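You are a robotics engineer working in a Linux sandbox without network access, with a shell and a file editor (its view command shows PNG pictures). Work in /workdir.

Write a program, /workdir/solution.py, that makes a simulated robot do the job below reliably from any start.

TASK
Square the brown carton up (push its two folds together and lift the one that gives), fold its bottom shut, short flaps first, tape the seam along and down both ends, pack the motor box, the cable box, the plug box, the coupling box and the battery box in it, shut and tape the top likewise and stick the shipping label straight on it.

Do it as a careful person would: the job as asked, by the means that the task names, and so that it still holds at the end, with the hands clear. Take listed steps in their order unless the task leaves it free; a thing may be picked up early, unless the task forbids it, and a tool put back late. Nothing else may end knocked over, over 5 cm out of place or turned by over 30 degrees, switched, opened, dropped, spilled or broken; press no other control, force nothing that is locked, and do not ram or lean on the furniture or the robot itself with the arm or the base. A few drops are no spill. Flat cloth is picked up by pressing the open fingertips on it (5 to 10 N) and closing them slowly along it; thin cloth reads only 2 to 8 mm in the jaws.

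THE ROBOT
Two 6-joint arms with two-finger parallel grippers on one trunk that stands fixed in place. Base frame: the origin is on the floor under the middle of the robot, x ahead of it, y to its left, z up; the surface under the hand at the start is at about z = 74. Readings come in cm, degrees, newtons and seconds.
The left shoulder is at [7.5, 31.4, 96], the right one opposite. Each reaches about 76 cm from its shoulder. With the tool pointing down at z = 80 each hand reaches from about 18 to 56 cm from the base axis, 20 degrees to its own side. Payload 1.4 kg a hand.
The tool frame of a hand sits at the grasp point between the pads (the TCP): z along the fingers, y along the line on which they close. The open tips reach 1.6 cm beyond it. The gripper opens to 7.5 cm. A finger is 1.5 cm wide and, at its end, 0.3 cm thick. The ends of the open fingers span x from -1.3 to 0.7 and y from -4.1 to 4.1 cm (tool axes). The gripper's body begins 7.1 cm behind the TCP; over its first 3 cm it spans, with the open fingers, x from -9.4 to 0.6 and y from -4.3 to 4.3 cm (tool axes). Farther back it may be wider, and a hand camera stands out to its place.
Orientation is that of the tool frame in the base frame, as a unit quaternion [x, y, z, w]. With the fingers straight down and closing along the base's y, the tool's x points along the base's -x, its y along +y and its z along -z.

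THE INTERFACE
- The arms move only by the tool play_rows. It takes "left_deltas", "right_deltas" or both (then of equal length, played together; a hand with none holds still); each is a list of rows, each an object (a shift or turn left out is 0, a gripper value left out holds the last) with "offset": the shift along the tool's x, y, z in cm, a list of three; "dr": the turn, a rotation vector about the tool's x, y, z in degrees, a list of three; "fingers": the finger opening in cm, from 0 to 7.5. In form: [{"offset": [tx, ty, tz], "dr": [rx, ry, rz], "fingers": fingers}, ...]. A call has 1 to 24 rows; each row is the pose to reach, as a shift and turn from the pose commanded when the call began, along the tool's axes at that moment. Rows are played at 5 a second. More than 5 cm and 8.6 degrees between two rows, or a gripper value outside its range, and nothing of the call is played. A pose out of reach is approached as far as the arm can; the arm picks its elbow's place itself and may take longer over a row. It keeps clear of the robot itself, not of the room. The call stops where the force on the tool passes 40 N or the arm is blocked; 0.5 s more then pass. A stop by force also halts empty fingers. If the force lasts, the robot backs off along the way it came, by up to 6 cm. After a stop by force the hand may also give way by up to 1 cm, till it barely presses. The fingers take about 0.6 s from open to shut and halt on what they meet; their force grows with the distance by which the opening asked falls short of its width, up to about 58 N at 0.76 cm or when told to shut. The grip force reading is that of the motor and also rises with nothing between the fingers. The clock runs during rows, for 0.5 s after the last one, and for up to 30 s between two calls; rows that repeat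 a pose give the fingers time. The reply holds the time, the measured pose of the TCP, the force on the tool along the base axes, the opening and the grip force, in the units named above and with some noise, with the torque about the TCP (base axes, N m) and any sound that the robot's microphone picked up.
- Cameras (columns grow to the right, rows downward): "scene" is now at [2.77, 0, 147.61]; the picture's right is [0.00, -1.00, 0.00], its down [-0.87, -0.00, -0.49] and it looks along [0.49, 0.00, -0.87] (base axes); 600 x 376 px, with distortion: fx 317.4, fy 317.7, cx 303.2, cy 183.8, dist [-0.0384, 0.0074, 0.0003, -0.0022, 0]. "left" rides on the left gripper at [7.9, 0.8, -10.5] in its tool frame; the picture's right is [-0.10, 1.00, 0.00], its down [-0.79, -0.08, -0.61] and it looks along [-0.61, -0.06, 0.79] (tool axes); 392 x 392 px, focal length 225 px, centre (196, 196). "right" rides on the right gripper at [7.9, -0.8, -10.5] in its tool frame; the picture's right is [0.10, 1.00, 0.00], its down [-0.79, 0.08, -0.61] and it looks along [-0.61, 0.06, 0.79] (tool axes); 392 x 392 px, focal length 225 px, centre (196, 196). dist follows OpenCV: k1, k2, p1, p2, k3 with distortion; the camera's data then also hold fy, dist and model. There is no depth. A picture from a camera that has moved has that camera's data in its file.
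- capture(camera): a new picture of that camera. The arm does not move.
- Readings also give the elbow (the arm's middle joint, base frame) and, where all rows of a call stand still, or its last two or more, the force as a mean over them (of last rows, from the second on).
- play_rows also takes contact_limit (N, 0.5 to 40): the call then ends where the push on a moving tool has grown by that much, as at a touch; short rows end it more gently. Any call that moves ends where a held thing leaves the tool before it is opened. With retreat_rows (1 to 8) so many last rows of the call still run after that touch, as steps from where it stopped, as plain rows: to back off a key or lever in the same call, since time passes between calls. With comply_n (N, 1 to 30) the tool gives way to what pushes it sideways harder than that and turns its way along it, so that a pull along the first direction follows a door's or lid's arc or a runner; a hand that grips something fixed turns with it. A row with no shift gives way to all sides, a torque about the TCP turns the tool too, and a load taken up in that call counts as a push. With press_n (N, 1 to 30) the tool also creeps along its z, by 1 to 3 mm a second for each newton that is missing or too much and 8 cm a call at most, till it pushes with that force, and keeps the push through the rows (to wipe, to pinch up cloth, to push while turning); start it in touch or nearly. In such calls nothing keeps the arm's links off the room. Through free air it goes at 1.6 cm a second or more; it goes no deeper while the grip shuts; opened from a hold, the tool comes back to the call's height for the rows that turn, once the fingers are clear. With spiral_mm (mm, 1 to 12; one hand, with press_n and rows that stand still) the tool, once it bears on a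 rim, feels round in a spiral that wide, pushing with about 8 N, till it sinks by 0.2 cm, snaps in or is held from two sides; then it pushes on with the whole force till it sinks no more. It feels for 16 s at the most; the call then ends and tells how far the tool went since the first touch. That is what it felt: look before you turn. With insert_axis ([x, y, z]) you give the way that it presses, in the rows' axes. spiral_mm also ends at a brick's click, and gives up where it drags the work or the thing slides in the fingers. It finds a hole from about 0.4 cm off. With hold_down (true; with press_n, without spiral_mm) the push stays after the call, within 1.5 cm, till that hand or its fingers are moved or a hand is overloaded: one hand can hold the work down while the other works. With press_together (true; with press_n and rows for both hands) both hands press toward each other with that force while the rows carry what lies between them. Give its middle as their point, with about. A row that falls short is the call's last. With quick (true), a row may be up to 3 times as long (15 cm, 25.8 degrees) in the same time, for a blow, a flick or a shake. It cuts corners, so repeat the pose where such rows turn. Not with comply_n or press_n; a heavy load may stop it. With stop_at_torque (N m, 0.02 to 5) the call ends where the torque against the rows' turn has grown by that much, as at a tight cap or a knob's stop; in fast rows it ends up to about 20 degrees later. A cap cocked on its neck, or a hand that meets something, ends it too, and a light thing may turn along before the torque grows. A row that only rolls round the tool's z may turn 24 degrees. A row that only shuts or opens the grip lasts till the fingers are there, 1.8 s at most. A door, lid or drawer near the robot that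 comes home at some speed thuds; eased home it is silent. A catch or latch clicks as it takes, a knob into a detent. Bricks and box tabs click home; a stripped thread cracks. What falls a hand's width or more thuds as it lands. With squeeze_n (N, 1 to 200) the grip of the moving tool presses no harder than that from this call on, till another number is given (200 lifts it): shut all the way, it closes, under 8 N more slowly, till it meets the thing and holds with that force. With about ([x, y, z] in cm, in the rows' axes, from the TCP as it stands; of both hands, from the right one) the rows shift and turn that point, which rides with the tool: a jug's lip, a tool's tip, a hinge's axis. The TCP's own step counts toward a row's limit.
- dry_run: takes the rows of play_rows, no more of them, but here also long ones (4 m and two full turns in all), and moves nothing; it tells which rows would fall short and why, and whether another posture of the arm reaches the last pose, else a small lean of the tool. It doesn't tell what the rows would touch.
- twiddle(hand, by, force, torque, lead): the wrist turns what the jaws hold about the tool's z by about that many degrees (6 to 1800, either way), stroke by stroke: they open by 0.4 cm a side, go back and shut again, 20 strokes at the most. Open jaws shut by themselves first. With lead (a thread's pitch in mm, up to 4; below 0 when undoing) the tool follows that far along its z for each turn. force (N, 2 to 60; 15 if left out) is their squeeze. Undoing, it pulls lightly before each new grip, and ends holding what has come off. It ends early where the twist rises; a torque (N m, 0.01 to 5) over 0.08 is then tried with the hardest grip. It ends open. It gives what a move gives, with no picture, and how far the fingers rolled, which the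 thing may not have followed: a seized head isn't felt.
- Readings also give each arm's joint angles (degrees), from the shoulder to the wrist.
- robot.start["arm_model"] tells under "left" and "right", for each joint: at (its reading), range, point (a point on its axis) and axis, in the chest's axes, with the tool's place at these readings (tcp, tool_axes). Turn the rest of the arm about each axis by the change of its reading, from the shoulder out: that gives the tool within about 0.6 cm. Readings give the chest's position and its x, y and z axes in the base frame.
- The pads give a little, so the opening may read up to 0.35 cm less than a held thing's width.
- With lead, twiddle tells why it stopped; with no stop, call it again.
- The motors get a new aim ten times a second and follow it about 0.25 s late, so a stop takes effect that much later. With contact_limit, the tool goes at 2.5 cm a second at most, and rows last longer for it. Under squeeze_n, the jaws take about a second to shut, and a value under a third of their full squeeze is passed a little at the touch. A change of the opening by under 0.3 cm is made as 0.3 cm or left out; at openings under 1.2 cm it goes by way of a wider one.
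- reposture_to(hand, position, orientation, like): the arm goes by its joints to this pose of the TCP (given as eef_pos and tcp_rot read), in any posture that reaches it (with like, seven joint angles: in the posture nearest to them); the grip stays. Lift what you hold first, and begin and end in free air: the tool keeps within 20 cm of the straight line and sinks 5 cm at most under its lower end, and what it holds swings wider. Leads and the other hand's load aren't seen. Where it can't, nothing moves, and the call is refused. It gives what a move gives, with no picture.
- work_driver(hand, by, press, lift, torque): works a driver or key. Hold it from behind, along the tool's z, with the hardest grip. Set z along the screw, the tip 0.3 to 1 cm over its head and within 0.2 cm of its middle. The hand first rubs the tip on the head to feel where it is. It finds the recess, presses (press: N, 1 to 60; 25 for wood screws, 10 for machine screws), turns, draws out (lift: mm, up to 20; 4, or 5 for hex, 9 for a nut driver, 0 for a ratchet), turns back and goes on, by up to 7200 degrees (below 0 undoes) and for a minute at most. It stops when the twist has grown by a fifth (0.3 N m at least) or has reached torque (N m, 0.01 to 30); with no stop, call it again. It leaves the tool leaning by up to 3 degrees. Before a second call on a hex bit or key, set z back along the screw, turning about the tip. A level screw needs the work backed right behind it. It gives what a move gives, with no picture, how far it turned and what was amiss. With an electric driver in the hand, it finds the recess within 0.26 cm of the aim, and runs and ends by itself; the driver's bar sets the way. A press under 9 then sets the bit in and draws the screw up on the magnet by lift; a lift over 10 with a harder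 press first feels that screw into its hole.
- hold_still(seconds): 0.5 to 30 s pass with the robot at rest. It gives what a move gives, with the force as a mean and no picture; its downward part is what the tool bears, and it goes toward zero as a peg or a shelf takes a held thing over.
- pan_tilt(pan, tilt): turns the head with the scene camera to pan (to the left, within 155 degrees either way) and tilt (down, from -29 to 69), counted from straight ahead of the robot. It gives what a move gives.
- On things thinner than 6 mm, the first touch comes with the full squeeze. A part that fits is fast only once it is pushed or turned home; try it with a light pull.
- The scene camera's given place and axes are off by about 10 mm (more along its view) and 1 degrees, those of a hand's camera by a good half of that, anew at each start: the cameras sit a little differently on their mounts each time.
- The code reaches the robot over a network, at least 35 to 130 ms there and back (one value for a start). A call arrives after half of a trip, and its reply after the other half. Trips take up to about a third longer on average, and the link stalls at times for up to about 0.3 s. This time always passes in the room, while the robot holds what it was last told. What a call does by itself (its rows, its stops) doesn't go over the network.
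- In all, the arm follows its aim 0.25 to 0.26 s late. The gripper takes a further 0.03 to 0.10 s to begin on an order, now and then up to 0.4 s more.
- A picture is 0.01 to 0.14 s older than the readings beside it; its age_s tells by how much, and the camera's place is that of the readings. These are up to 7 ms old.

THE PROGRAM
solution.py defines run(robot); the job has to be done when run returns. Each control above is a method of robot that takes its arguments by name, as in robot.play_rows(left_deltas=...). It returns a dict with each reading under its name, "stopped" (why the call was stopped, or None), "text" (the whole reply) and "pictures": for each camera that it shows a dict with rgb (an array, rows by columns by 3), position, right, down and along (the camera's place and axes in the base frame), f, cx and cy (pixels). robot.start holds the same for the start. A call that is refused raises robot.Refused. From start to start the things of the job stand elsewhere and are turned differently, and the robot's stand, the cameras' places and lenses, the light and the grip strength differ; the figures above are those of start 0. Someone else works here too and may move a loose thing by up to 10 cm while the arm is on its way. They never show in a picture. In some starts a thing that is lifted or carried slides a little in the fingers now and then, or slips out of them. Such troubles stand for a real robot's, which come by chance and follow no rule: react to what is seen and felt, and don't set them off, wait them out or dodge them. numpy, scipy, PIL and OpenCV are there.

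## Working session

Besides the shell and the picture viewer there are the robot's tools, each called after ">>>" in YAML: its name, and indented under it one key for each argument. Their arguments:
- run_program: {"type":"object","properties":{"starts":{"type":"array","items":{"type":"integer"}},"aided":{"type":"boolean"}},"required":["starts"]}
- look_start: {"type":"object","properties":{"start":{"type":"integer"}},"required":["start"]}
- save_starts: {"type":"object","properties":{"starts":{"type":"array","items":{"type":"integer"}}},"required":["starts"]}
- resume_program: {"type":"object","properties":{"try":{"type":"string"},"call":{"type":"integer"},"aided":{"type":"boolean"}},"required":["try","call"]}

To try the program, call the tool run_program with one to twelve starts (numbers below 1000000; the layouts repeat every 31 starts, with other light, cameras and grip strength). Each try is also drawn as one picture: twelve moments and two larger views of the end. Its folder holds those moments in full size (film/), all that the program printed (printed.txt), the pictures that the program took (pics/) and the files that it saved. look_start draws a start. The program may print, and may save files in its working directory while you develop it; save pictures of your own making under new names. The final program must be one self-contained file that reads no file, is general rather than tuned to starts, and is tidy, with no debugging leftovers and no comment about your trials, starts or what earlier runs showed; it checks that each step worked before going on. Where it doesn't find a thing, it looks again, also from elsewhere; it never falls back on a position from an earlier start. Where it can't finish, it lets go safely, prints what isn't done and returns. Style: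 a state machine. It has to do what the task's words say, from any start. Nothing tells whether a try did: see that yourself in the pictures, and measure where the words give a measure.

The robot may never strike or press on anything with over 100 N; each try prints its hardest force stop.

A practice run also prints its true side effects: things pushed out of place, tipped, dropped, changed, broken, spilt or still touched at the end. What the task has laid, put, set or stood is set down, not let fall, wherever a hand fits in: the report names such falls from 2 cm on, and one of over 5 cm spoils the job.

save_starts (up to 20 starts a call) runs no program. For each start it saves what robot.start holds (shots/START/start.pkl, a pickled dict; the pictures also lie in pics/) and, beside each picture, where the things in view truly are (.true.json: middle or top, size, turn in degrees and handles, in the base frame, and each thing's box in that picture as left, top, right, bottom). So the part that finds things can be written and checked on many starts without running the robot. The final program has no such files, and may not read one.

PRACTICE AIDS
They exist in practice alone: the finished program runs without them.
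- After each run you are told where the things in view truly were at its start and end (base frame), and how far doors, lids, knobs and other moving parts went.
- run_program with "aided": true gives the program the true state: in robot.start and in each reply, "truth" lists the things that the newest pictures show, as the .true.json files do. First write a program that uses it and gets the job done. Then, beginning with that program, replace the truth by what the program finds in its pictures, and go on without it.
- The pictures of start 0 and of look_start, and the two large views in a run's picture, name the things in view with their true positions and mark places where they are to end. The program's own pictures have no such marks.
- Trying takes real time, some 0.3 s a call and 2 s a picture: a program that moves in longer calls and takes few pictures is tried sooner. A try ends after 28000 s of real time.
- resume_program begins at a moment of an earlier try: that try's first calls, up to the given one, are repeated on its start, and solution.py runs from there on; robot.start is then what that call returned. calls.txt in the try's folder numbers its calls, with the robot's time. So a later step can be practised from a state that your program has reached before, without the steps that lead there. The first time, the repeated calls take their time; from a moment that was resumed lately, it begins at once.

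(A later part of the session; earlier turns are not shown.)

View /workdir/view/a.png

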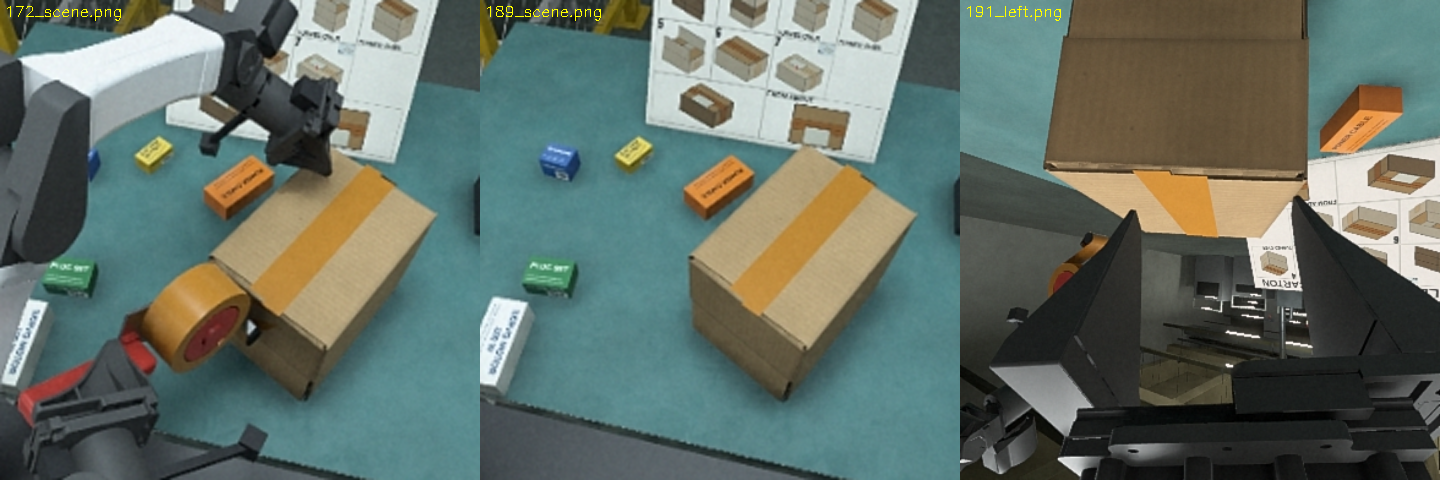

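```bash
cd /workdir; ls; ls runs | tail -5; wc -l src/* exp/*
```

```text
an1.py
exp
lastpics.py
layouts.py
mk.sh
montage.py
pics
runs
s2.py
s3.py
s4.py
s5.py
search1.py
shots
solution.py
src
start0
tools.py
view
037_start48
038_start48
039_start48
040_start48
041_start48
  126 src/dev.py
  149 src/kin.py
  101 src/plan.py
  206 src/rig.py
   18 exp/e1.py
   16 exp/e10.py
   25 exp/e11.py
   13 exp/e12.py
   16 exp/e13.py
    8 exp/e14.py
   12 exp/e15.py
   14 exp/e16.py
   18 exp/e17.py
   13 exp/e18.py
   23 exp/e2.py
   26 exp/e3.py
   18 exp/e4.py
    6 exp/e5.py
   21 exp/e6.py
   19 exp/e7.py
   15 exp/e8.py
   12 exp/e9.py
  111 exp/sq.py
  986 total
```

```bash
cd /workdir; cat src/kin.py src/plan.py src/rig.py
```

```text
import math
import numpy as np
import cv2
from scipy.spatial.transform import Rotation as Rot
from scipy.optimize import least_squares

X, Y, Z = np.eye(3)
HANDS = ("left", "right")
OTHER = {"left": "right", "right": "left"}
SIDE = {"left": 1, "right": -1}
TABLE = 74.0


class Trouble(Exception):
    """A step did not come out as it should."""


def sin(deg):
    return np.sin(np.radians(deg))


def cos(deg):
    return np.cos(np.radians(deg))


def vec(*a):
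    return np.array(a, float)


def unit(v):
    v = np.asarray(v, float)
    return v / (np.linalg.norm(v) + 1e-12)


def turn(axis, deg):
    """Rotation matrix about an axis."""
    return cv2.Rodrigues(unit(axis) * math.radians(deg))[0]


def rotvec(R):
    """Rotation vector of a matrix, in degrees."""
    return Rot.from_matrix(R).as_rotvec(degrees=True)


def pose(p, R=np.eye(3)):
    T = np.eye(4)
    T[:3, :3], T[:3, 3] = R, p
    return T


def inv(T):
    return pose(-T[:3, :3].T @ T[:3, 3], T[:3, :3].T)


def apply(T, p):
    return np.asarray(p, float) @ T[:3, :3].T + T[:3, 3]


def tool(along, cam):
    """Tool axes with the fingers along `along` and the camera's side toward `cam`."""
    z = unit(along)
    x = unit(np.asarray(cam, float) - z * np.dot(cam, z))
    return np.column_stack([x, np.cross(z, x), z])


def blend(A, B, t):
    w = rotvec(A[:3, :3].T @ B[:3, :3])
    return pose(A[:3, 3] * (1 - t) + B[:3, 3] * t, A[:3, :3] @ turn(w, np.linalg.norm(w) * t))


def gap(A, B):
    """Distance (cm) and angle (degrees) between two poses."""
    return np.linalg.norm(A[:3, 3] - B[:3, 3]), np.linalg.norm(rotvec(A[:3, :3].T @ B[:3, :3]))


class Arm:
    """Closed-form kinematics of one arm, measured from the robot's own arm model.

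    Angles: base yaw, shoulder, elbow, wrist pitch, wrist yaw, wrist roll."""
    USED = [0, 1, 3, 4, 5, 6]

    def __init__(self, model, chest):
        at, point, axis = (np.array(model[k], float)[self.USED] for k in ("at", "point", "axis"))
        self.lo, self.hi = np.array(model["range"], float)[self.USED].T
        self.sign = np.sign(axis[0, 2])
        self.base = vec(*point[0, :2], point[1, 2]) + chest
        self.offset = np.linalg.norm((point[1] - point[0])[:2])
        self.upper = np.linalg.norm(point[2] - point[1])
        self.fore = np.linalg.norm(point[3] - point[2])
        self.bend = math.degrees(math.acos((point[2] - point[1]) @ (point[3] - point[2]) / self.upper / self.fore)) - at[2]
        link = np.cross(axis[3], axis[4]) * self.sign
        self.neck = abs((point[4] - point[3]) @ link)
        wrist = point[4] - axis[4] * ((point[4] - point[3]) @ axis[4])
        self.wrist = np.array(model["tool_axes"], float) @ (wrist - model["tcp"])

    def joints(self, q):
        """Places of the shoulder, the elbow, the wrist's pitch joint and its centre."""
        yaw = math.radians(self.sign * q[0])
        out = vec(math.cos(yaw), math.sin(yaw), 0)
        points = [self.base + out * self.offset]
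        for length, deg in ((self.upper, q[1]), (self.fore, q[1] + q[2] + self.bend), (self.neck, q[1] + q[2] + q[3])):
            points.append(points[-1] + length * (math.sin(math.radians(deg)) * out + math.cos(math.radians(deg)) * Z))
        return np.array(points)

    def fk(self, q):
        R = (turn(Z, self.sign * q[0]) @ turn(Y, q[1] + q[2] + q[3])
             @ turn(X, self.sign * (q[4] - 90)) @ turn(Z, self.sign * q[5]))
        return pose(self.joints(q)[3] - R @ self.wrist, R)

    def frames(self, Q):
        """For many sets of angles at once: the joints' places, the TCP and the tool's axes."""
        yaw = np.radians(self.sign * Q[:, 0])
        out = np.column_stack([np.cos(yaw), np.sin(yaw), 0 * yaw])
        pitch = np.radians(np.cumsum(Q[:, 1:4], 1) + (0, self.bend, 0))[..., None]
        links = (np.sin(pitch) * out[:, None] + np.cos(pitch) * Z) * vec(self.upper, self.fore, self.neck)[:, None]
        points = self.base + np.cumsum(np.concatenate([out[:, None] * self.offset, links], 1), 1)
        R = (Rot.from_euler("ZYX", np.column_stack([yaw, pitch[:, 2, 0], np.radians(self.sign * (Q[:, 4] - 90))]))
             * Rot.from_rotvec(np.radians(self.sign * Q[:, 5:]) * Z)).as_matrix()
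        return points, points[:, 3] - R @ self.wrist, R

    def torques(self, q, point, force):
        """Joint torques (N m) with which the arm puts this force on a point that rides with the tool."""
        shoulder, elbow, pitch, centre = self.joints(q)
        R = turn(Z, self.sign * q[0])
        axes = [self.sign * Z] + [R[:, 1]] * 3 + [self.sign * R @ turn(Y, q[1] + q[2] + q[3])[:, 0], self.sign * self.fk(q)[:3, 2]]
        arms = point - np.array([self.base, shoulder, elbow, pitch, centre, centre])
        return (np.cross(arms, force) * axes).sum(1) / 100

    def ik(self, T):
        """Joint angles for the pose T and their least distance to a limit (degrees; below 0 out of reach)."""
        R = T[:3, :3]
        w = T[:3, 3] + R @ self.wrist - self.base
        yaw = math.atan2(w[1], w[0])
        c, s = math.cos(yaw), math.sin(yaw)
        M = np.array([[c, s, 0], [-s, c, 0], [0, 0, 1]]) @ R
        pitch = math.atan2(M[0, 2], M[2, 2])
        if pitch < -0.5:
            pitch += 2 * math.pi
        swing = -math.asin(max(-1.0, min(1.0, M[1, 2])))
        roll = math.atan2(M[1, 0], M[1, 1])
        r = math.hypot(w[0], w[1]) - self.offset - self.neck * math.sin(pitch)
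        h = w[2] - self.neck * math.cos(pitch)
        cos = (r * r + h * h - self.upper ** 2 - self.fore ** 2) / (2 * self.upper * self.fore)
        elbow = math.acos(max(-1.0, min(1.0, cos)))
        shoulder = math.atan2(r, h) - math.atan2(self.fore * math.sin(elbow), self.upper + self.fore * math.cos(elbow))
        q = np.degrees([self.sign * yaw, shoulder, elbow, pitch - shoulder - elbow, self.sign * swing, self.sign * roll])
        q += (0, 0, -self.bend, self.bend, 90, 0)
        stretch = math.degrees(elbow) - 12 if cos <= 1 else -12 - 200 * (cos - 1)
        return q, min((q - self.lo).min(), (self.hi - q).min(), stretch)


def block(T, size):
    return T, np.asarray(size, float) / 2


def hand_balls(opening):
    """Balls (x, y, z, radius; tool axes) that cover the fingers, the gripper's body and the camera."""
    w = opening / 2
    fingers = [(-0.3, w + 0.1, 1.1, 0.55), (-0.6, w + 0.3, -0.2, 0.9), (-1.5, w + 0.4, -2.2, 1.4), (-3.0, w + 0.2, -4.9, 2.2),
               (-1.7, 2.0, -9.1, 2.7), (-7.1, 2.0, -9.1, 2.7)]
    return np.array([(x, s * y, z, r) for x, y, z, r in fingers for s in (1, -1)]
                    + [(-4.4, 0, -12.5, 3.8), (-4.4, 0, -16.6, 4.3), (3.2, 0, -11.8, 2.6), (7.9, 0, -10.8, 2.9)])


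class Room:
    """What the arms must keep clear of, as blocks, and ways around it."""
    LINKS = [(0, 0.45, 4.5), (0, 0.7, 4.5), (0, 0.95, 5.5), (1, 0.2, 6.0), (1, 0.45, 5.0), (1, 0.7, 4.5), (1, 1.0, 4.5), (2, 0.5, 4.3)]
    WEIGHT = vec(1, 1, 0.8, 0.45, 0.4, 0.25)
    MARGIN = 4.0

    def __init__(self, arms):
        self.arm = arms
        self.things = {"table": [block(pose((60, 0, TABLE - 10)), (200, 240, 20))],
                       "trunk": [block(pose((-2, 0, 77)), (40, 96, 22)), block(pose((-2, 0, 120)), (14, 14, 70))]}
        self.held = {h: np.zeros((0, 4)) for h in HANDS}
        self.random = np.random.default_rng(0)

    def balls(self, hand, Q, opening):
        points, tcp, R = self.arm[hand].frames(np.atleast_2d(Q))
        own = np.vstack([hand_balls(opening), self.held[hand]])
        links = np.stack([points[:, i] * (1 - t) + points[:, i + 1] * t for i, t, _ in self.LINKS], 1)
        return (np.concatenate([tcp[:, None] + np.einsum("nij,sj->nsi", R, own[:, :3]), links], 1),
                np.concatenate([own[:, 3], [r for _, _, r in self.LINKS]]))

    def gauge(self, hand, opening, other=None, skip=()):
        """A function that gives, for many sets of angles, the gap from each ball to each thing.

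        other holds the balls of the other arm."""
        blocks = [b for name, parts in self.things.items() if name not in skip for b in parts]
        back = np.array([inv(T) for T, _ in blocks])
        half = np.array([size for _, size in blocks])

        def gaps(Q):
            centres, radii = self.balls(hand, Q, opening)
            d = np.abs(np.einsum("bij,nsj->nsbi", back[:, :3, :3], centres) + back[:, :3, 3]) - half
            d = np.linalg.norm(np.maximum(d, 0), axis=-1) + np.minimum(d.max(-1), 0)
            if other is not None:
                apart = np.linalg.norm(centres[:, :, None] - other[0][:, None], axis=-1) - other[1]
                d = np.concatenate([d, apart.min(-1, keepdims=True)], -1)
            return d - radii[:, None]
        return gaps

    def line(self, a, b, step=2.0):
        return np.linspace(a, b, 2 + int(np.abs((b - a) * self.WEIGHT).sum() / step))

    def way(self, hand, begin, end, gaps):
        """Corners of a clear way between two sets of angles; only near its ends may it be as close as they are."""
        arm = self.arm[hand]
        ends = np.array([begin, end])
        near = gaps(ends)
        for margin in (self.MARGIN, 2.5, 1.2):
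            def clear(a, b):
                Q = self.line(a, b)
                far = np.abs((Q[:, None] - ends) * self.WEIGHT).sum(-1)[..., None, None]
                return (gaps(Q) >= np.minimum((near - 0.4 + 0.05 * far).min(1), margin)).all()
            path = [begin, end] if clear(begin, end) else self.search(arm, begin, end, clear)
            if path:
                return self.shorten(path, clear)
        raise Trouble("no clear way for the %s arm" % hand)

    def search(self, arm, begin, end, clear):
        """Grow a tree of clear steps from either end till they meet."""
        trees = [[[begin]], [[end]]]
        low, high = np.maximum(arm.lo + 6, (-90, -50, 20, -90, 20, -120)), np.minimum(arm.hi - 6, (90, 70, 160, 90, 160, 120))

        def nearest(tree, q):
            return tree[int(np.argmin(np.abs((np.array([p[-1] for p in tree]) - q) * self.WEIGHT).sum(1)))]
        for i in range(1500):
            own, other = trees[i % 2], trees[1 - i % 2]
            if i % 4 < 2:
                aim = self.random.uniform(low, high)
            else:
                aim = np.clip(own[self.random.integers(len(own))][-1] + self.random.normal(0, 8, 6) / self.WEIGHT, arm.lo + 3, arm.hi - 3)
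            branch = nearest(own, aim)
            q = branch[-1] + (aim - branch[-1]) * min(1, 35 / np.abs((aim - branch[-1]) * self.WEIGHT).sum())
            if clear(branch[-1], q):
                own.append(branch + [q])
                rest = nearest(other, q)
                if clear(q, rest[-1]):
                    path = own[-1] + rest[::-1]
                    return path[::-1] if i % 2 else path
        return None

    def shorten(self, path, clear):
        for _ in range(60 if len(path) > 2 else 0):
            s, t = np.sort(self.random.uniform(-0.3, len(path) - 0.7, 2).clip(0, len(path) - 1 - 1e-9))
            a, b = (path[int(u)] + (path[int(u) + 1] - path[int(u)]) * (u % 1) for u in (s, t))
            if int(s) != int(t) and clear(a, b):
                path = path[:int(s) + 1] + [a, b] + path[int(t) + 1:]
        return path


class Camera:
    """One picture with its pinhole model."""

    def __init__(self, pic):
        self.rgb = np.ascontiguousarray(pic["rgb"])
        u, _, vt = np.linalg.svd(np.column_stack([pic["right"], pic["down"], pic["along"]]))
        self.T = pose(pic["position"], u @ vt)
        self.f = vec(pic["f"], pic.get("fy", pic["f"]))
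        self.c = vec(pic["cx"], pic["cy"]) - 0.5
        self.dist = np.array(pic.get("dist", np.zeros(5)), float)

    def project(self, p):
        q = (np.asarray(p, float) - self.T[:3, 3]) @ self.T[:3, :3]
        depth = np.maximum(q[..., 2], 0.5)
        x, y = q[..., 0] / depth, q[..., 1] / depth
        k1, k2, p1, p2, k3 = self.dist
        r2 = np.minimum(x * x + y * y, 4.0)
        k = 1 + r2 * (k1 + r2 * (k2 + r2 * k3))
        return np.stack([x * k + 2 * p1 * x * y + p2 * (r2 + 2 * x * x),
                         y * k + p1 * (r2 + 2 * y * y) + 2 * p2 * x * y], -1) * self.f + self.c

    def ray(self, px):
        px = np.asarray(px, float)
        K = np.array([[self.f[0], 0, self.c[0]], [0, self.f[1], self.c[1]], [0, 0, 1]])
        xy = cv2.undistortPoints(px.reshape(-1, 1, 2), K, self.dist).reshape(px.shape)
        return np.concatenate([xy, np.ones(px.shape[:-1] + (1,))], -1) @ self.T[:3, :3].T

    def on_level(self, px, z):
        d = self.ray(px)
        return self.T[:3, 3] + d * ((z - self.T[2, 3]) / d[..., 2:3])


TIP = vec(-0.3, 0, 1.6)
NONE = np.zeros(3)


def tip(p, R):
    """The tool's pose with its fingertips at p."""
    return pose(np.asarray(p, float) - R @ TIP, R)


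class Rig:
    """The robot's arms, driven by poses in the base frame.

    The joints are soft, so each command leads its goal by what friction, the load and the wanted push will take."""
    STIFFNESS = np.radians([80, 80, 80, 10, 10, 10])
    FRICTION = vec(0.25, 1.25, 1.05, 1.05, 1.05, 1.0)
    SAG = vec(0, 0.15, 0.25, 0, 0, 0)

    def __init__(self, robot):
        self.robot = robot
        start = robot.start
        chest = np.array(start["chest position"], float)
        self.arm = {h: Arm(start["arm_model"][h], chest) for h in HANDS}
        self.room = Room(self.arm)
        self.now, self.force, self.opening = {}, {}, {}
        self.read(start)
        self.goal, self.sent = dict(self.now), dict(self.now)
        self.slack = {h: np.zeros(6) for h in HANDS}
        self.trim = {h: np.zeros(6) for h in HANDS}
        self.push = {h: NONE for h in HANDS}
        self.point = {h: TIP for h in HANDS}
        self.load = {h: (0.0, NONE) for h in HANDS}

    def read(self, reply):
        self.reply = reply
        for h in HANDS:
            if h + "_eef_pos" in reply:
                self.now[h] = pose(reply[h + "_eef_pos"], Rot.from_quat(reply[h + "_tcp_rot"]).as_matrix())
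                self.force[h] = np.array(reply.get(h + "_mean force", reply[h + "_force"]), float)
                self.opening[h] = reply[h + "_opening"]
                self.time = reply["time_s"]
        return reply

    def angles(self, hand, T=None):
        return self.arm[hand].ik(self.now[hand] if T is None else T)[0]

    def tip(self, hand):
        return apply(self.now[hand], self.point[hand])

    def lead(self, hand, q, push):
        """The joint command that holds the arm at q while it pushes with this force."""
        arm = self.arm[hand]
        T = arm.fk(q)
        weight, centre = self.load[hand]
        torque = arm.torques(q, apply(T, self.point[hand]), push) + arm.torques(q, apply(T, centre), weight * Z)
        return np.clip(q + torque / self.STIFFNESS + self.FRICTION * self.slack[hand] - self.SAG + self.trim[hand],
                       arm.lo + 0.5, arm.hi - 0.5)

    def play(self, commands, fingers=None, **options):
        """Send joint commands as rows, with rows put between where a step is too long; False if stopped."""
        rows = {h: [] for h in commands}
        last = {h: self.angles(h, self.sent[h]) for h in commands}
        for i in range(len(next(iter(commands.values())))):
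            gaps = [gap(self.arm[h].fk(last[h]), self.arm[h].fk(commands[h][i])) for h in commands]
            n = max(1, math.ceil(max(max(d / 4.6, a / 8.0) for d, a in gaps)))
            for h in commands:
                rows[h] += [self.arm[h].fk(last[h] + (commands[h][i] - last[h]) * (k + 1) / n) for k in range(n)]
                last[h] = commands[h][i]
        for i in range(0, len(next(iter(rows.values()))), 24):
            args = {}
            for h, path in rows.items():
                steps = [inv(self.sent[h]) @ T for T in path[i:i + 24]]
                grip = {"fingers": float(fingers[h])} if fingers and h in fingers else {}
                args[h + "_deltas"] = [dict(grip, offset=D[:3, 3].tolist(), dr=rotvec(D[:3, :3]).tolist()) for D in steps]
                self.sent[h] = path[i:i + 24][-1]
            reply = self.read(self.robot.play_rows(**args, **options))
            short = [k for k in reply if "out of reach" in k]
            if short or reply["stopped"]:
                print("   !", reply["stopped"], short)
                for h in rows:
                    self.sent[h] = self.goal[h] = self.now[h]
                    self.slack[h], self.push[h] = np.zeros(6), NONE
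                return False
        return True

    def run(self, angles, pushes=None, fingers=None, **options):
        """Lead the arms through these joint angles, one row each."""
        commands = {h: [] for h in angles}
        for h, path in angles.items():
            before = self.angles(h, self.goal[h])
            for i, q in enumerate(path):
                self.slack[h] = np.clip(self.slack[h] + (q - before) / 0.25, -1, 1)
                if pushes and h in pushes:
                    self.push[h] = pushes[h][i]
                commands[h].append(self.lead(h, q, self.push[h]))
                before = q
            self.goal[h] = self.arm[h].fk(before)
        return self.play(commands, fingers, **options)

    def solve(self, hand, T):
        q, margin = self.arm[hand].ik(T)
        if margin < -1:
            raise Trouble("the %s hand cannot reach %s" % (hand, T[:3, 3].round()))
        return q

    def follow(self, paths, step=3.0, deg=6.0, push=None, fingers=None, **options):
        """Go straight through way poses, the hands in time with each other. push gives a force for each pose."""
        angles, pushes = {h: [] for h in paths}, {h: [] for h in paths}
        last = {h: (self.goal[h], self.push[h]) for h in paths}
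        for i in range(len(next(iter(paths.values())))):
            ends = {h: (paths[h][i], np.broadcast_to(push[h], (len(paths[h]), 3))[i] if push and h in push else last[h][1])
                    for h in paths}
            sizes = [(*gap(last[h][0], ends[h][0]), np.linalg.norm(ends[h][1] - last[h][1])) for h in paths]
            n = max(1, math.ceil(max(max(d / step, a / deg, f / 3) for d, a, f in sizes) - 1e-6))
            for h in paths:
                for t in np.arange(1, n + 1) / n:
                    angles[h].append(self.solve(h, blend(last[h][0], ends[h][0], t)))
                    pushes[h].append(last[h][1] * (1 - t) + ends[h][1] * t)
            last = ends
        return self.run(angles, pushes, fingers, **options)

    def gauge(self, hand, opening=None, skip=(), alone=False):
        other = OTHER[hand]
        balls = None if alone else self.room.balls(other, self.angles(other, self.goal[other]), self.opening[other])
        return self.room.gauge(hand, self.opening[hand] if opening is None else opening, balls, skip)

    def travel(self, goals, fingers=None):
        """Bring the hands to these poses or joint angles by clear ways, together where they keep apart."""
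        goals = {h: g if g.ndim == 1 else self.solve(h, g) for h, g in goals.items()}
        rows = {}
        for h, q in goals.items():
            gaps = self.gauge(h, max(self.opening[h], (fingers or {}).get(h, 0)), alone=len(goals) == 2)
            rows[h] = self.pace(h, self.room.way(h, self.angles(h, self.goal[h]), q, gaps))
        if len(rows) == 2:
            n = max(len(r) for r in rows.values())
            rows = {h: np.vstack([r] + [r[-1]] * (n - len(r))) for h, r in rows.items()}
            apart = self.room.gauge("left", 7.5, self.room.balls("right", rows["right"], 7.5))(rows["left"])[..., -1].min(1)
            if apart.min() < min(4, apart[0] - 0.5, apart[-1] - 0.5):
                ahead = self.room.balls("right", goals["right"], 7.5)
                wait = self.room.gauge("left", 7.5, ahead)(rows["left"][0])[..., -1].min() < 4
                return all([self.travel({h: goals[h]}, fingers) for h in (HANDS if wait else HANDS[::-1])])
        return self.run(rows, fingers=fingers)

    def pace(self, hand, corners):
        """Rows along a way that start and stop gently."""
        Q = np.vstack([corners[0]] + [self.room.line(a, b, 1.0)[1:] for a, b in zip(corners, corners[1:])])
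        _, tcp, R = self.arm[hand].frames(Q)
        turned = np.degrees(Rot.from_matrix(R[:-1].transpose(0, 2, 1) @ R[1:]).magnitude())
        along = np.append(0, np.cumsum(np.maximum(np.linalg.norm(np.diff(tcp, axis=0), axis=1) / 3.8, turned / 6.5) + 1e-6))
        n = math.ceil(along[-1]) + 2
        speed = np.minimum(np.minimum(np.arange(n) + 1, n - np.arange(n)) / 3, 1)
        return np.column_stack([np.interp(np.cumsum(speed) / speed.sum() * along[-1], along, q) for q in Q.T])

    def settle(self, hands, rounds=1):
        """In free air, take out what is left between the goal and the pose reached."""
        for _ in range(rounds):
            commands = {}
            for h in hands:
                q = self.angles(h, self.goal[h])
                error = q - self.angles(h)
                back = (error * self.slack[h] < 0) & (np.abs(error) > 0.3)
                self.trim[h] = self.trim[h] + np.where(back | (error * self.slack[h] >= 0), error, 0) * 0.8
                self.slack[h] = np.where(back, -np.sign(self.slack[h]), self.slack[h])
                commands[h] = [self.lead(h, q, self.push[h])] * 2
            self.play(commands)

    def grip(self, fingers, rows=2, **options):
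        return self.play({h: [self.angles(h, self.sent[h])] * rows for h in fingers}, fingers, **options)

    def capture(self, name):
        reply = self.robot.capture(camera=name)
        self.truth = {t["name"]: t for t in reply.get("truth", [])}
        return Camera(reply["pictures"][name])
```

```bash
cd /workdir; cat src/dev.py exp/sq.py
```

```text
import pickle, sys, time, os, glob, copy
np.set_printoptions(precision=2, suppress=True, linewidth=160)
CAM = {"left": (vec(7.9, 0.8, -10.5)), "right": vec(7.9, -0.8, -10.5)}
_init, _play = Rig.__init__, Rig.play
def _key(g):
    return np.array([g.time/1.2, *g.reply['left_eef_pos'], *g.reply['right_eef_pos']])
def mark(g, tag='', **extra):
    """checkpoint: a resume at the last play_rows call restores this state"""
    rec = dict(key=_key(g), tag=tag, state={k: copy.deepcopy(v) for k, v in g.__dict__.items() if k not in ('robot','reply','arm','now','force','opening','time','truth','room')}, room=copy.deepcopy((g.room.things,g.room.held)))
    with open('log2.pkl', 'ab') as f: pickle.dump(rec, f)
def records(path):
    out = []
    with open(path, 'rb') as f:
        while True:
            try: out.append(pickle.load(f))
            except EOFError: return out
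def play(g, *a, **k):
    ok = _play(g, *a, **k); mark(g); return ok
Rig.play = play
def init(g, robot):
    _init(g, robot)
    if g.time > 0:
        for p in sorted(glob.glob('/workdir/runs/*/log2.pkl'))[::-1][:60]:
            hit = [r for r in records(p) if np.abs(r['key'] - _key(g)).max() < 0.12]
            if hit:
                g.__dict__.update(hit[-1]['state'])
                if 'room' in hit[-1]: g.room.things,g.room.held=hit[-1]['room']
                mark(g); return
        print('NO CMD RECORD')
Rig.__init__ = init

def look_pose(rig, hand, target, along, dist, up=16, low=79):
    best = None
    along = unit(along)
    ref = unit(np.cross(along, Z + 0.01 * X))
    for a in range(0, 360, 10):
        R = tool(along, turn(along, a) @ ref) @ turn(Y, up)
        T = pose(np.asarray(target) - along * dist - R @ CAM[hand], R)
        q, m = rig.arm[hand].ik(T)
        if m > 4 and T[2, 3] > low:
            cost = abs(q[5]) + abs(q[4] - 90) - 2 * min(T[2, 3], 90)
            if best is None or cost < best[0]:
                best = (cost, q, T)
    return best and best[1:]

def goto(g, fingers=None, **T):
    return g.travel(T, fingers)

def state(g, tag='', hands=HANDS):
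    f=lambda v,n=1: '('+' '.join('%.*f'%(n,x) for x in v)+')'
    print(tag, 't=%.0f'%g.time, ' | '.join('%s %s e%s %.0f F%s'%(h[0], f(g.tip(h)), f(g.tip(h)-apply(g.goal[h],g.point[h])), gap(g.now[h],g.goal[h])[1], f(g.force[h],0)) for h in hands))

def carton(g, cam='scene'):
    c=g.capture(cam); T=g.truth
    s=''; P={}
    for n,t in T.items():
        if n=='brown carton': s+=' front %s yaw %s tilt %s;'%(t['centre'],t['yaw'],t['tilt'])
        elif n=='brown carton inside': s+=' in %s %s;'%(t['top'],t['yaw'])
        elif n.startswith('brown carton'): P[''.join(w[0] for w in n.split()[2:])]=t['now']
    print('   ',s,' '.join('%s=%.0f'%(k,P[k]) for k in sorted(P,key=lambda k:(len(k),k[1],k))))
    return c

def grasp(b,u=-7,flip=False,deep=0.6):
    R=turn(Y,90-b).T@tool(-Z,X if flip else -X)
    return pose(vec(u,-1.6,0)+R[:,2]*deep,R)
ROLLER=vec(14.1,-5,0)
def gunpose(p,s,gam):
    g=math.radians(gam); u=math.cos(g)*s-math.sin(g)*Z; v=-math.sin(g)*s-math.cos(g)*Z
    R=np.column_stack([u,v,np.cross(u,v)]); return pose(p-R@ROLLER,R)
def up(T,z): return pose(vec(0,0,z))@T
def gun(g,cam='scene'):
    g.capture(cam); t=g.truth.get('red tape gun'); print('   gun',t and {k:t[k] for k in ('centre','yaw','tilt','handles')})
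    return t and pose(t['centre'],turn(Z,t['yaw']))
def tframe(g, show=True):
    """true carton frame: x = toward the left wall, z = toward the top"""
    if show: carton(g)
    else: g.capture('scene')
    T=g.truth; B='brown carton '
    th=getattr(g,'tth',90)
    for s in ('left','right','back'):
        if B+s+' wall' in T: th=T[B+s+' wall']['now']; th=180-th if s=='back' else th
    g.tth=th
    d=vec(-cos(th),sin(th),0); n=vec(sin(th),cos(th),0)
    W={'front':-8.5*d-0.15*Y,'back':8.5*d+0.15*Y,'left':12*X+0.17*n,'right':-12*X-0.17*n}
    a,b=[],[]
    for s,w in W.items():
        k=B+s+' wall' if s!='front' else B[:-1]
        if k in T: a.append(w); b.append(T[k]['centre'])
        for e,sg in (('top',1),('bottom',-1)):
            k=B+s+' '+e+' flap'
            if k in T: a.append(w+Z*sg*(4.7 if s in('left','right') else 5.1)); b.append(T[k]['pivot'])
    a,b=np.array(a),np.array(b,float)
    if len(a)<3:
        if B+'inside' not in T or B[:-1] not in T: print('no walls'); return getattr(g,'tF',None)
        c=vec(*T[B+'inside']['top'])-4.5*Z; z=Z*np.sign(g.tF[2,2]) if hasattr(g,'tF') else -Z
        y=turn(Z,T[B[:-1]]['yaw'])@Y; y*=np.sign(y@(c-T[B[:-1]]['centre']))
        return pose(c,np.column_stack([np.cross(y,z),y,z]))
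    R=Rot.align_vectors(b-b.mean(0),a-a.mean(0))[0].as_matrix()
    g.tF=pose(b.mean(0)-R@a.mean(0),R)
    return g.tF

PARK=vec(-50,0,110,60,90,0)
FLAPS={'left':(12*X,X,4.7,16.2),'right':(-12*X,-X,4.7,16.2),'front':(-8.7*Y,-Y,5.1,24),'back':(8.7*Y,Y,5.1,24)}
def carton_blocks(F, ang):
    B=[block(F,(24.4,17.8,10.2))]
    for s,(p,n,h,w) in FLAPS.items():
        for e,sg in (('top',1),('bottom',-1)):
            a=ang.get((s,e),0); d=sg*Z*cos(a)-n*sin(a); t=np.cross(Z,n)
            B.append(block(F@pose(p+sg*h*Z+4.25*d,np.column_stack([d,t,np.cross(d,t)])),(8.5,w,0.4)))
    return B
def world(g, show=True):
    F=tframe(g,show); T=g.truth
    ang=g.__dict__.setdefault('tang',{})
    for s in FLAPS:
        for e in ('top','bottom'):
            if 'brown carton %s %s flap'%(s,e) in T: ang[s,e]=T['brown carton %s %s flap'%(s,e)]['now']
    if F is not None: g.room.things['carton']=carton_blocks(F,ang)
    for n,t in T.items():
        if n.endswith('box') or n in('red tape gun','carton leaflet'):
            if n!=getattr(g,'holding',''): g.room.things[n]=[block(pose(t['centre'],turn(Z,t['yaw'])),t['size'])]
        if n=='shipping label': g.room.things.setdefault('feeder',[block(pose(vec(*t['centre'][:2],77.7),turn(Z,t['yaw'])),(11,15,7.6))])
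    return F
def dry(g,h,*Ts):
    D=[inv(g.sent[h])@T for T in Ts]
    r=g.robot.dry_run(**{h+'_deltas':[dict(offset=d[:3,3].tolist(),dr=rotvec(d[:3,:3]).tolist()) for d in D]})
    print('dry',r['text'][:400].replace('\n',' | '))
def square(g, C, shift=10):
    lean=lambda a: tool(vec(0,sin(a),-cos(a)), -X)
    P = lambda y,z,a: C@tip(vec(0,y,z),lean(a))
    R = C[:3,:3]
    goto(g,{'left':0,'right':0},left=P(13.5,8,-28),right=P(-30.5,8,0))
    g.follow({'left':[P(13.5,1.5,-28)],'right':[P(-30.5,1.5,0)]},step=1.5)
    g.follow({'left':[P(13.5,0.2,-28)],'right':[P(-30.5,0.2,0)]},step=0.5,push={'left':-1*Z,'right':-1*Z})
    g.follow({'left':[P(12.3,0.2,-28)],'right':[P(-28.8,0.3,0)]},step=0.5,push={'left':R@vec(0,-4,-1),'right':R@vec(0,4,0)})
    def at(*steps):
        L,Rr,FL,FR=[],[],[],[]
        for th,f,s,dep,rl,al,ar in steps:
            A=vec(0,12.3-rl*cos(th),0.2+rl*sin(th)); r=17-dep*(th>90); B=vec(0,-11.8-r*cos(th)-0.15*dep,r*sin(th)-dep*(th<=90)-0.3); d=R@unit(A-B)*f
            L.append(P(A[1]-s,A[2],-al)); Rr.append(P(B[1]-s,B[2],ar)); FL.append(-d-(2*Z if rl==0 else 0*Z)); FR.append(d)
        g.follow({'left':L,'right':Rr},step=1.2,deg=4,push={'left':FL,'right':FR}); state(g,th)
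    at((9,10,0,0,0,28,0),(9,22,0,0,0,28,0)); carton(g)
    at((20,10,0,0,0,28,0),(32,6,0,0,0,28,0),(45,4,0,0.5,0,28,0),(60,3,0,1.5,0,28,0),(75,3,0,2.5,0,28,0)); carton(g)
    at((80,2,0,2.5,1.5,30,0),(90,2,shift,2.5,2,36,0)); carton(g)
    at((105,3,shift,3,4,52,10),(120,3,shift,3,5,62,20),(137,6,shift,3,6,68,25)); carton(g)
    g.robot.hold_still(seconds=3)
    at((120,1,shift,3,5,62,20),(100,0,shift,3,5,62,10)); carton(g)
    g.follow({'left':[pose(R@vec(0,5,2))@g.goal['left']],'right':[pose(R@vec(0,-9,0))@g.goal['right']]},step=1)

def flip(g, c, half, z0, z1, squeeze=7, to=None, rad=16, span=0):
    """c: centre xy; squeeze along y"""
    side={'left':1,'right':-1}; to=c if to is None else to
    def Q(h,p,ang,gap,p0,a,cam):
        s=side[h]; R=turn(Y,ang+p0)@tool(vec(cos(a),-s*sin(a),0), -Z)
        return tip(p+Y*s*(half+gap),R)
    p0=vec(*c,z0); p1=vec(*to,z1)
    top=74+rad+1.5
    path=[(vec(*c,z0+2),0),(vec(*c,top-1),20),(vec(*(np.add(c,to)/2),top),50),(vec(*to,top),70),(p1+Z*1,90)]
    m,best=max((min(g.arm[h].ik(Q(h,p,an,gp,*o))[1] for h in HANDS for p,an,gp in [(p0,0,3),(p0,0,0),(p1,90,4),(p1,90,0)]+[(*x,0) for x in path]),o) for o in [(k,a,cam) for k in range(20,50,3) for a in (36,42) for cam in (1,)])
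    print('flip',m,best)
    P=lambda h,p,ang,gap=0: Q(h,p,ang,gap,*best)
    goto(g,{h:span for h in HANDS},**{h:P(h,p0+4*Z,0,4) for h in HANDS})
    g.follow({h:[P(h,p0,0,3),P(h,p0,0,0)] for h in HANDS},step=1,push={h:[NONE,-side[h]*squeeze*Y] for h in HANDS}); state(g,'hold'); carton(g)
    g.follow({h:[P(h,p,an) for p,an in path] for h in HANDS},step=1.5,deg=5); state(g,'over'); carton(g)
    g.follow({h:[P(h,p1-0.3*Z,90)] for h in HANDS},step=0.5)
    g.follow({h:[P(h,p1-0.3*Z,90,0.3),P(h,p1,90,4)] for h in HANDS},step=1,push={h:NONE for h in HANDS}); state(g,'let go')
def hang(g, p0, half, top, p1, squeeze=6, a=38, spin=(60,100), show=True):
    side={'left':1,'right':-1}
    def P(h,p,ang,gap=0):
        s=side[h]; return tip(p+Y*s*(half+gap),turn(Y,ang)@tool(vec(cos(a),-s*sin(a),0), -Z))
    def tilt(tag):
        if show: F=tframe(g,False); print(tag,'up',F[:3,2],'x',F[:3,0],'c',F[:3,3],'grip',apply(inv(F),g.tip('left')),apply(inv(F),g.tip('right')),g.tth)
    s0,s1=spin
    goto(g,{h:0 for h in HANDS},**{h:P(h,p0+3*Z,s0,3) for h in HANDS})
    g.follow({h:[P(h,p0,s0,1.5),P(h,p0,s0,0),P(h,p0,s0,0)] for h in HANDS},step=1,push={h:[NONE,NONE,-side[h]*squeeze*Y] for h in HANDS}); tilt('hold')
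    for t in (0.33,0.66,1):
        p=p0+(p1-p0)*t; p[2]=p0[2]+(top-p0[2])*t
        g.follow({h:[P(h,p,s0+(s1-s0)*t)] for h in HANDS},step=1,deg=5); tilt(t)
    g.follow({h:[P(h,p1+0.3*Z,s1)] for h in HANDS},step=0.7); tilt('down')
    g.follow({h:[P(h,p1,s1,0.3),P(h,p1,s1,4)] for h in HANDS},step=1,push={h:NONE for h in HANDS}); tilt('free')
def fold2(g, c, half, zh, angles, r=6.0, tag=''):
    side={'left':1,'right':-1}
    def P(h,phi):
        s=side[h]; a=np.interp(phi,(0,90,140),(58,35,22))
        p=vec(c[0],c[1]+s*half,zh)+r*vec(0,-s*sin(phi),cos(phi))+0.3*vec(0,s*cos(phi),sin(phi))
        return tip(p,tool(vec(0,-s*sin(a),-cos(a)),s*Y))
    print(tag,[round(g.arm[h].ik(P(h,a))[1]) for h in HANDS for a in angles])
    return P
def crease(g, c, out, half, zh, top, leans, r=6.0, f=3.0, hold=5, extra=0, psi={'left':0,'right':0}):
    """both hands fold two opposite flaps; out: direction to the left hand's flap"""
    def P(h,phi):
        o=SIDE[h]*out; a=np.interp(phi,*leans)
        p=vec(c[0],c[1],zh)+o*half+r*(Z*cos(phi)-o*sin(phi))+0.25*(o*cos(phi)+Z*sin(phi))
        o=turn(Z,psi[h])@o
        return tip(p,tool(-o*sin(a)-Z*cos(a),o))
    N=lambda h,phi: -(SIDE[h]*out*cos(phi)+Z*sin(phi))*f*min(1,phi/40+0.2)
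    goto(g,{h:0 for h in HANDS},**{h:pose(SIDE[h]*4*out)@P(h,0) for h in HANDS})
    g.follow({h:[P(h,-3)] for h in HANDS},step=1.5)
    for lo,hi in ((0,top/2),(top/2,top)):
        A=np.linspace(lo,hi,6)
        g.follow({h:[P(h,b) for b in A] for h in HANDS},step=1,push={h:[N(h,b) for b in A] for h in HANDS}); state(g,hi); carton(g)
    if extra: g.follow({h:[P(h,top)] for h in HANDS},push={h:N(h,top)*(1+extra/f) for h in HANDS})
    g.robot.hold_still(seconds=hold); carton(g)
    g.follow({h:[P(h,b) for b in np.linspace(top,0,8)[1:]] for h in HANDS},step=2,push={h:NONE for h in HANDS})
    g.follow({h:[pose(SIDE[h]*4*out+2*Z)@g.goal[h]] for h in HANDS})
def yaw(g,F,angle,to):
    c=F[:3,3]; h='left'
    Rz=lambda a: pose(c+(vec(*to,c[2])-c)*a/angle,turn(Z,a))@pose(-c)
    y=F[:3,0]*np.sign(F[1,0]); x=np.cross(y,Z)
    T=pose(c-8.7*x+9*y+10.5*Z,tool(-y*cos(38)-Z*sin(38),-Z))
    g.travel({'right':PARK,'left':pose(7*y)@T},{h:5})
    g.follow({h:[T]},step=1.5); g.grip({h:0},4)
    g.follow({h:[Rz(a)@up(T,0.4) for a in np.linspace(0,angle,10)]},step=1.5,deg=4)
    g.grip({h:4}); g.follow({h:[g.goal[h]@pose(vec(0,0,-7))]})
GUNBALLS=np.array([(3,0.75,0,6.2),(9.5,-2.5,0,3.2),(13.7,-4.3,0,3.3),(-4,-1.6,0,2),(-8,-1.6,0,1.6),(-11,-1.6,0,1.6),(-14.3,-1.6,0,1.6)])
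def hold_gun(g,GR,w=4.5):
    h='right'; B=inv(GR); g.holding='red tape gun'; g.room.things.pop('red tape gun',None)
    g.room.held[h]=np.column_stack([apply(B,GUNBALLS[:,:3]),GUNBALLS[:,3]]); g.load[h]=(w,apply(B,vec(2.5,0,0))); g.point[h]=apply(B,ROLLER); g.GR=GR
def free_gun(g):
    h='right'; g.holding=''; g.room.held[h]=np.zeros((0,4)); g.load[h]=(0,NONE); g.point[h]=TIP
def take_gun(g):
    h='right'; g.travel({'right':PARK,'left':PARK}); G0=gun(g); world(g,False)
    GR=grasp(90,-6.5); T=G0@GR
    g.travel({h:up(T,9)},{h:5.5}); g.follow({h:[T]},step=1.5); state(g,'at',[h]); g.grip({h:0},4); hold_gun(g,GR)
    g.follow({h:[up(T,4)]},step=1); state(g,'lift',[h]); gun(g)
    G1=pose(vec(38,-40,76.9),turn(Z,55)); T=G1@GR
    g.follow({h:[up(T,4),up(T,0.2)]},step=1.5); state(g,'down',[h]); free_gun(g); g.grip({h:5.5},3); g.follow({h:[up(T,10)]})
    G1=gun(g); world(g,False); GR=grasp(75,-5.5,True,1.2); T=G1@GR
    g.travel({h:T@pose((0,0,-8))}); g.follow({h:[T]},step=1.5); state(g,'at',[h]); g.grip({h:0},4); hold_gun(g,GR); print(g.opening)
    g.follow({h:[up(T,10)]},step=1); state(g,'lift',[h]); gun(g); g.capture(h)
def noise(g):
    if 'heard' in g.reply: print('   >>',g.reply['heard'])
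def gun_true(g):
    """true gun pose, roll about the handle line from the readings"""
    g.capture('scene'); t=g.truth.get('red tape gun')
    if not t: g.capture('right'); t=g.truth['red tape gun']
    G=g.now['right']@inv(g.GR); c=vec(*t['centre']); d=unit(t['handles'][0]-c); d0=G[:3,:3]@unit(vec(-9.3,-1.7,0))
    w=np.cross(d0,d); return pose(c,turn(w,math.degrees(math.asin(np.linalg.norm(w))))@G[:3,:3])
```

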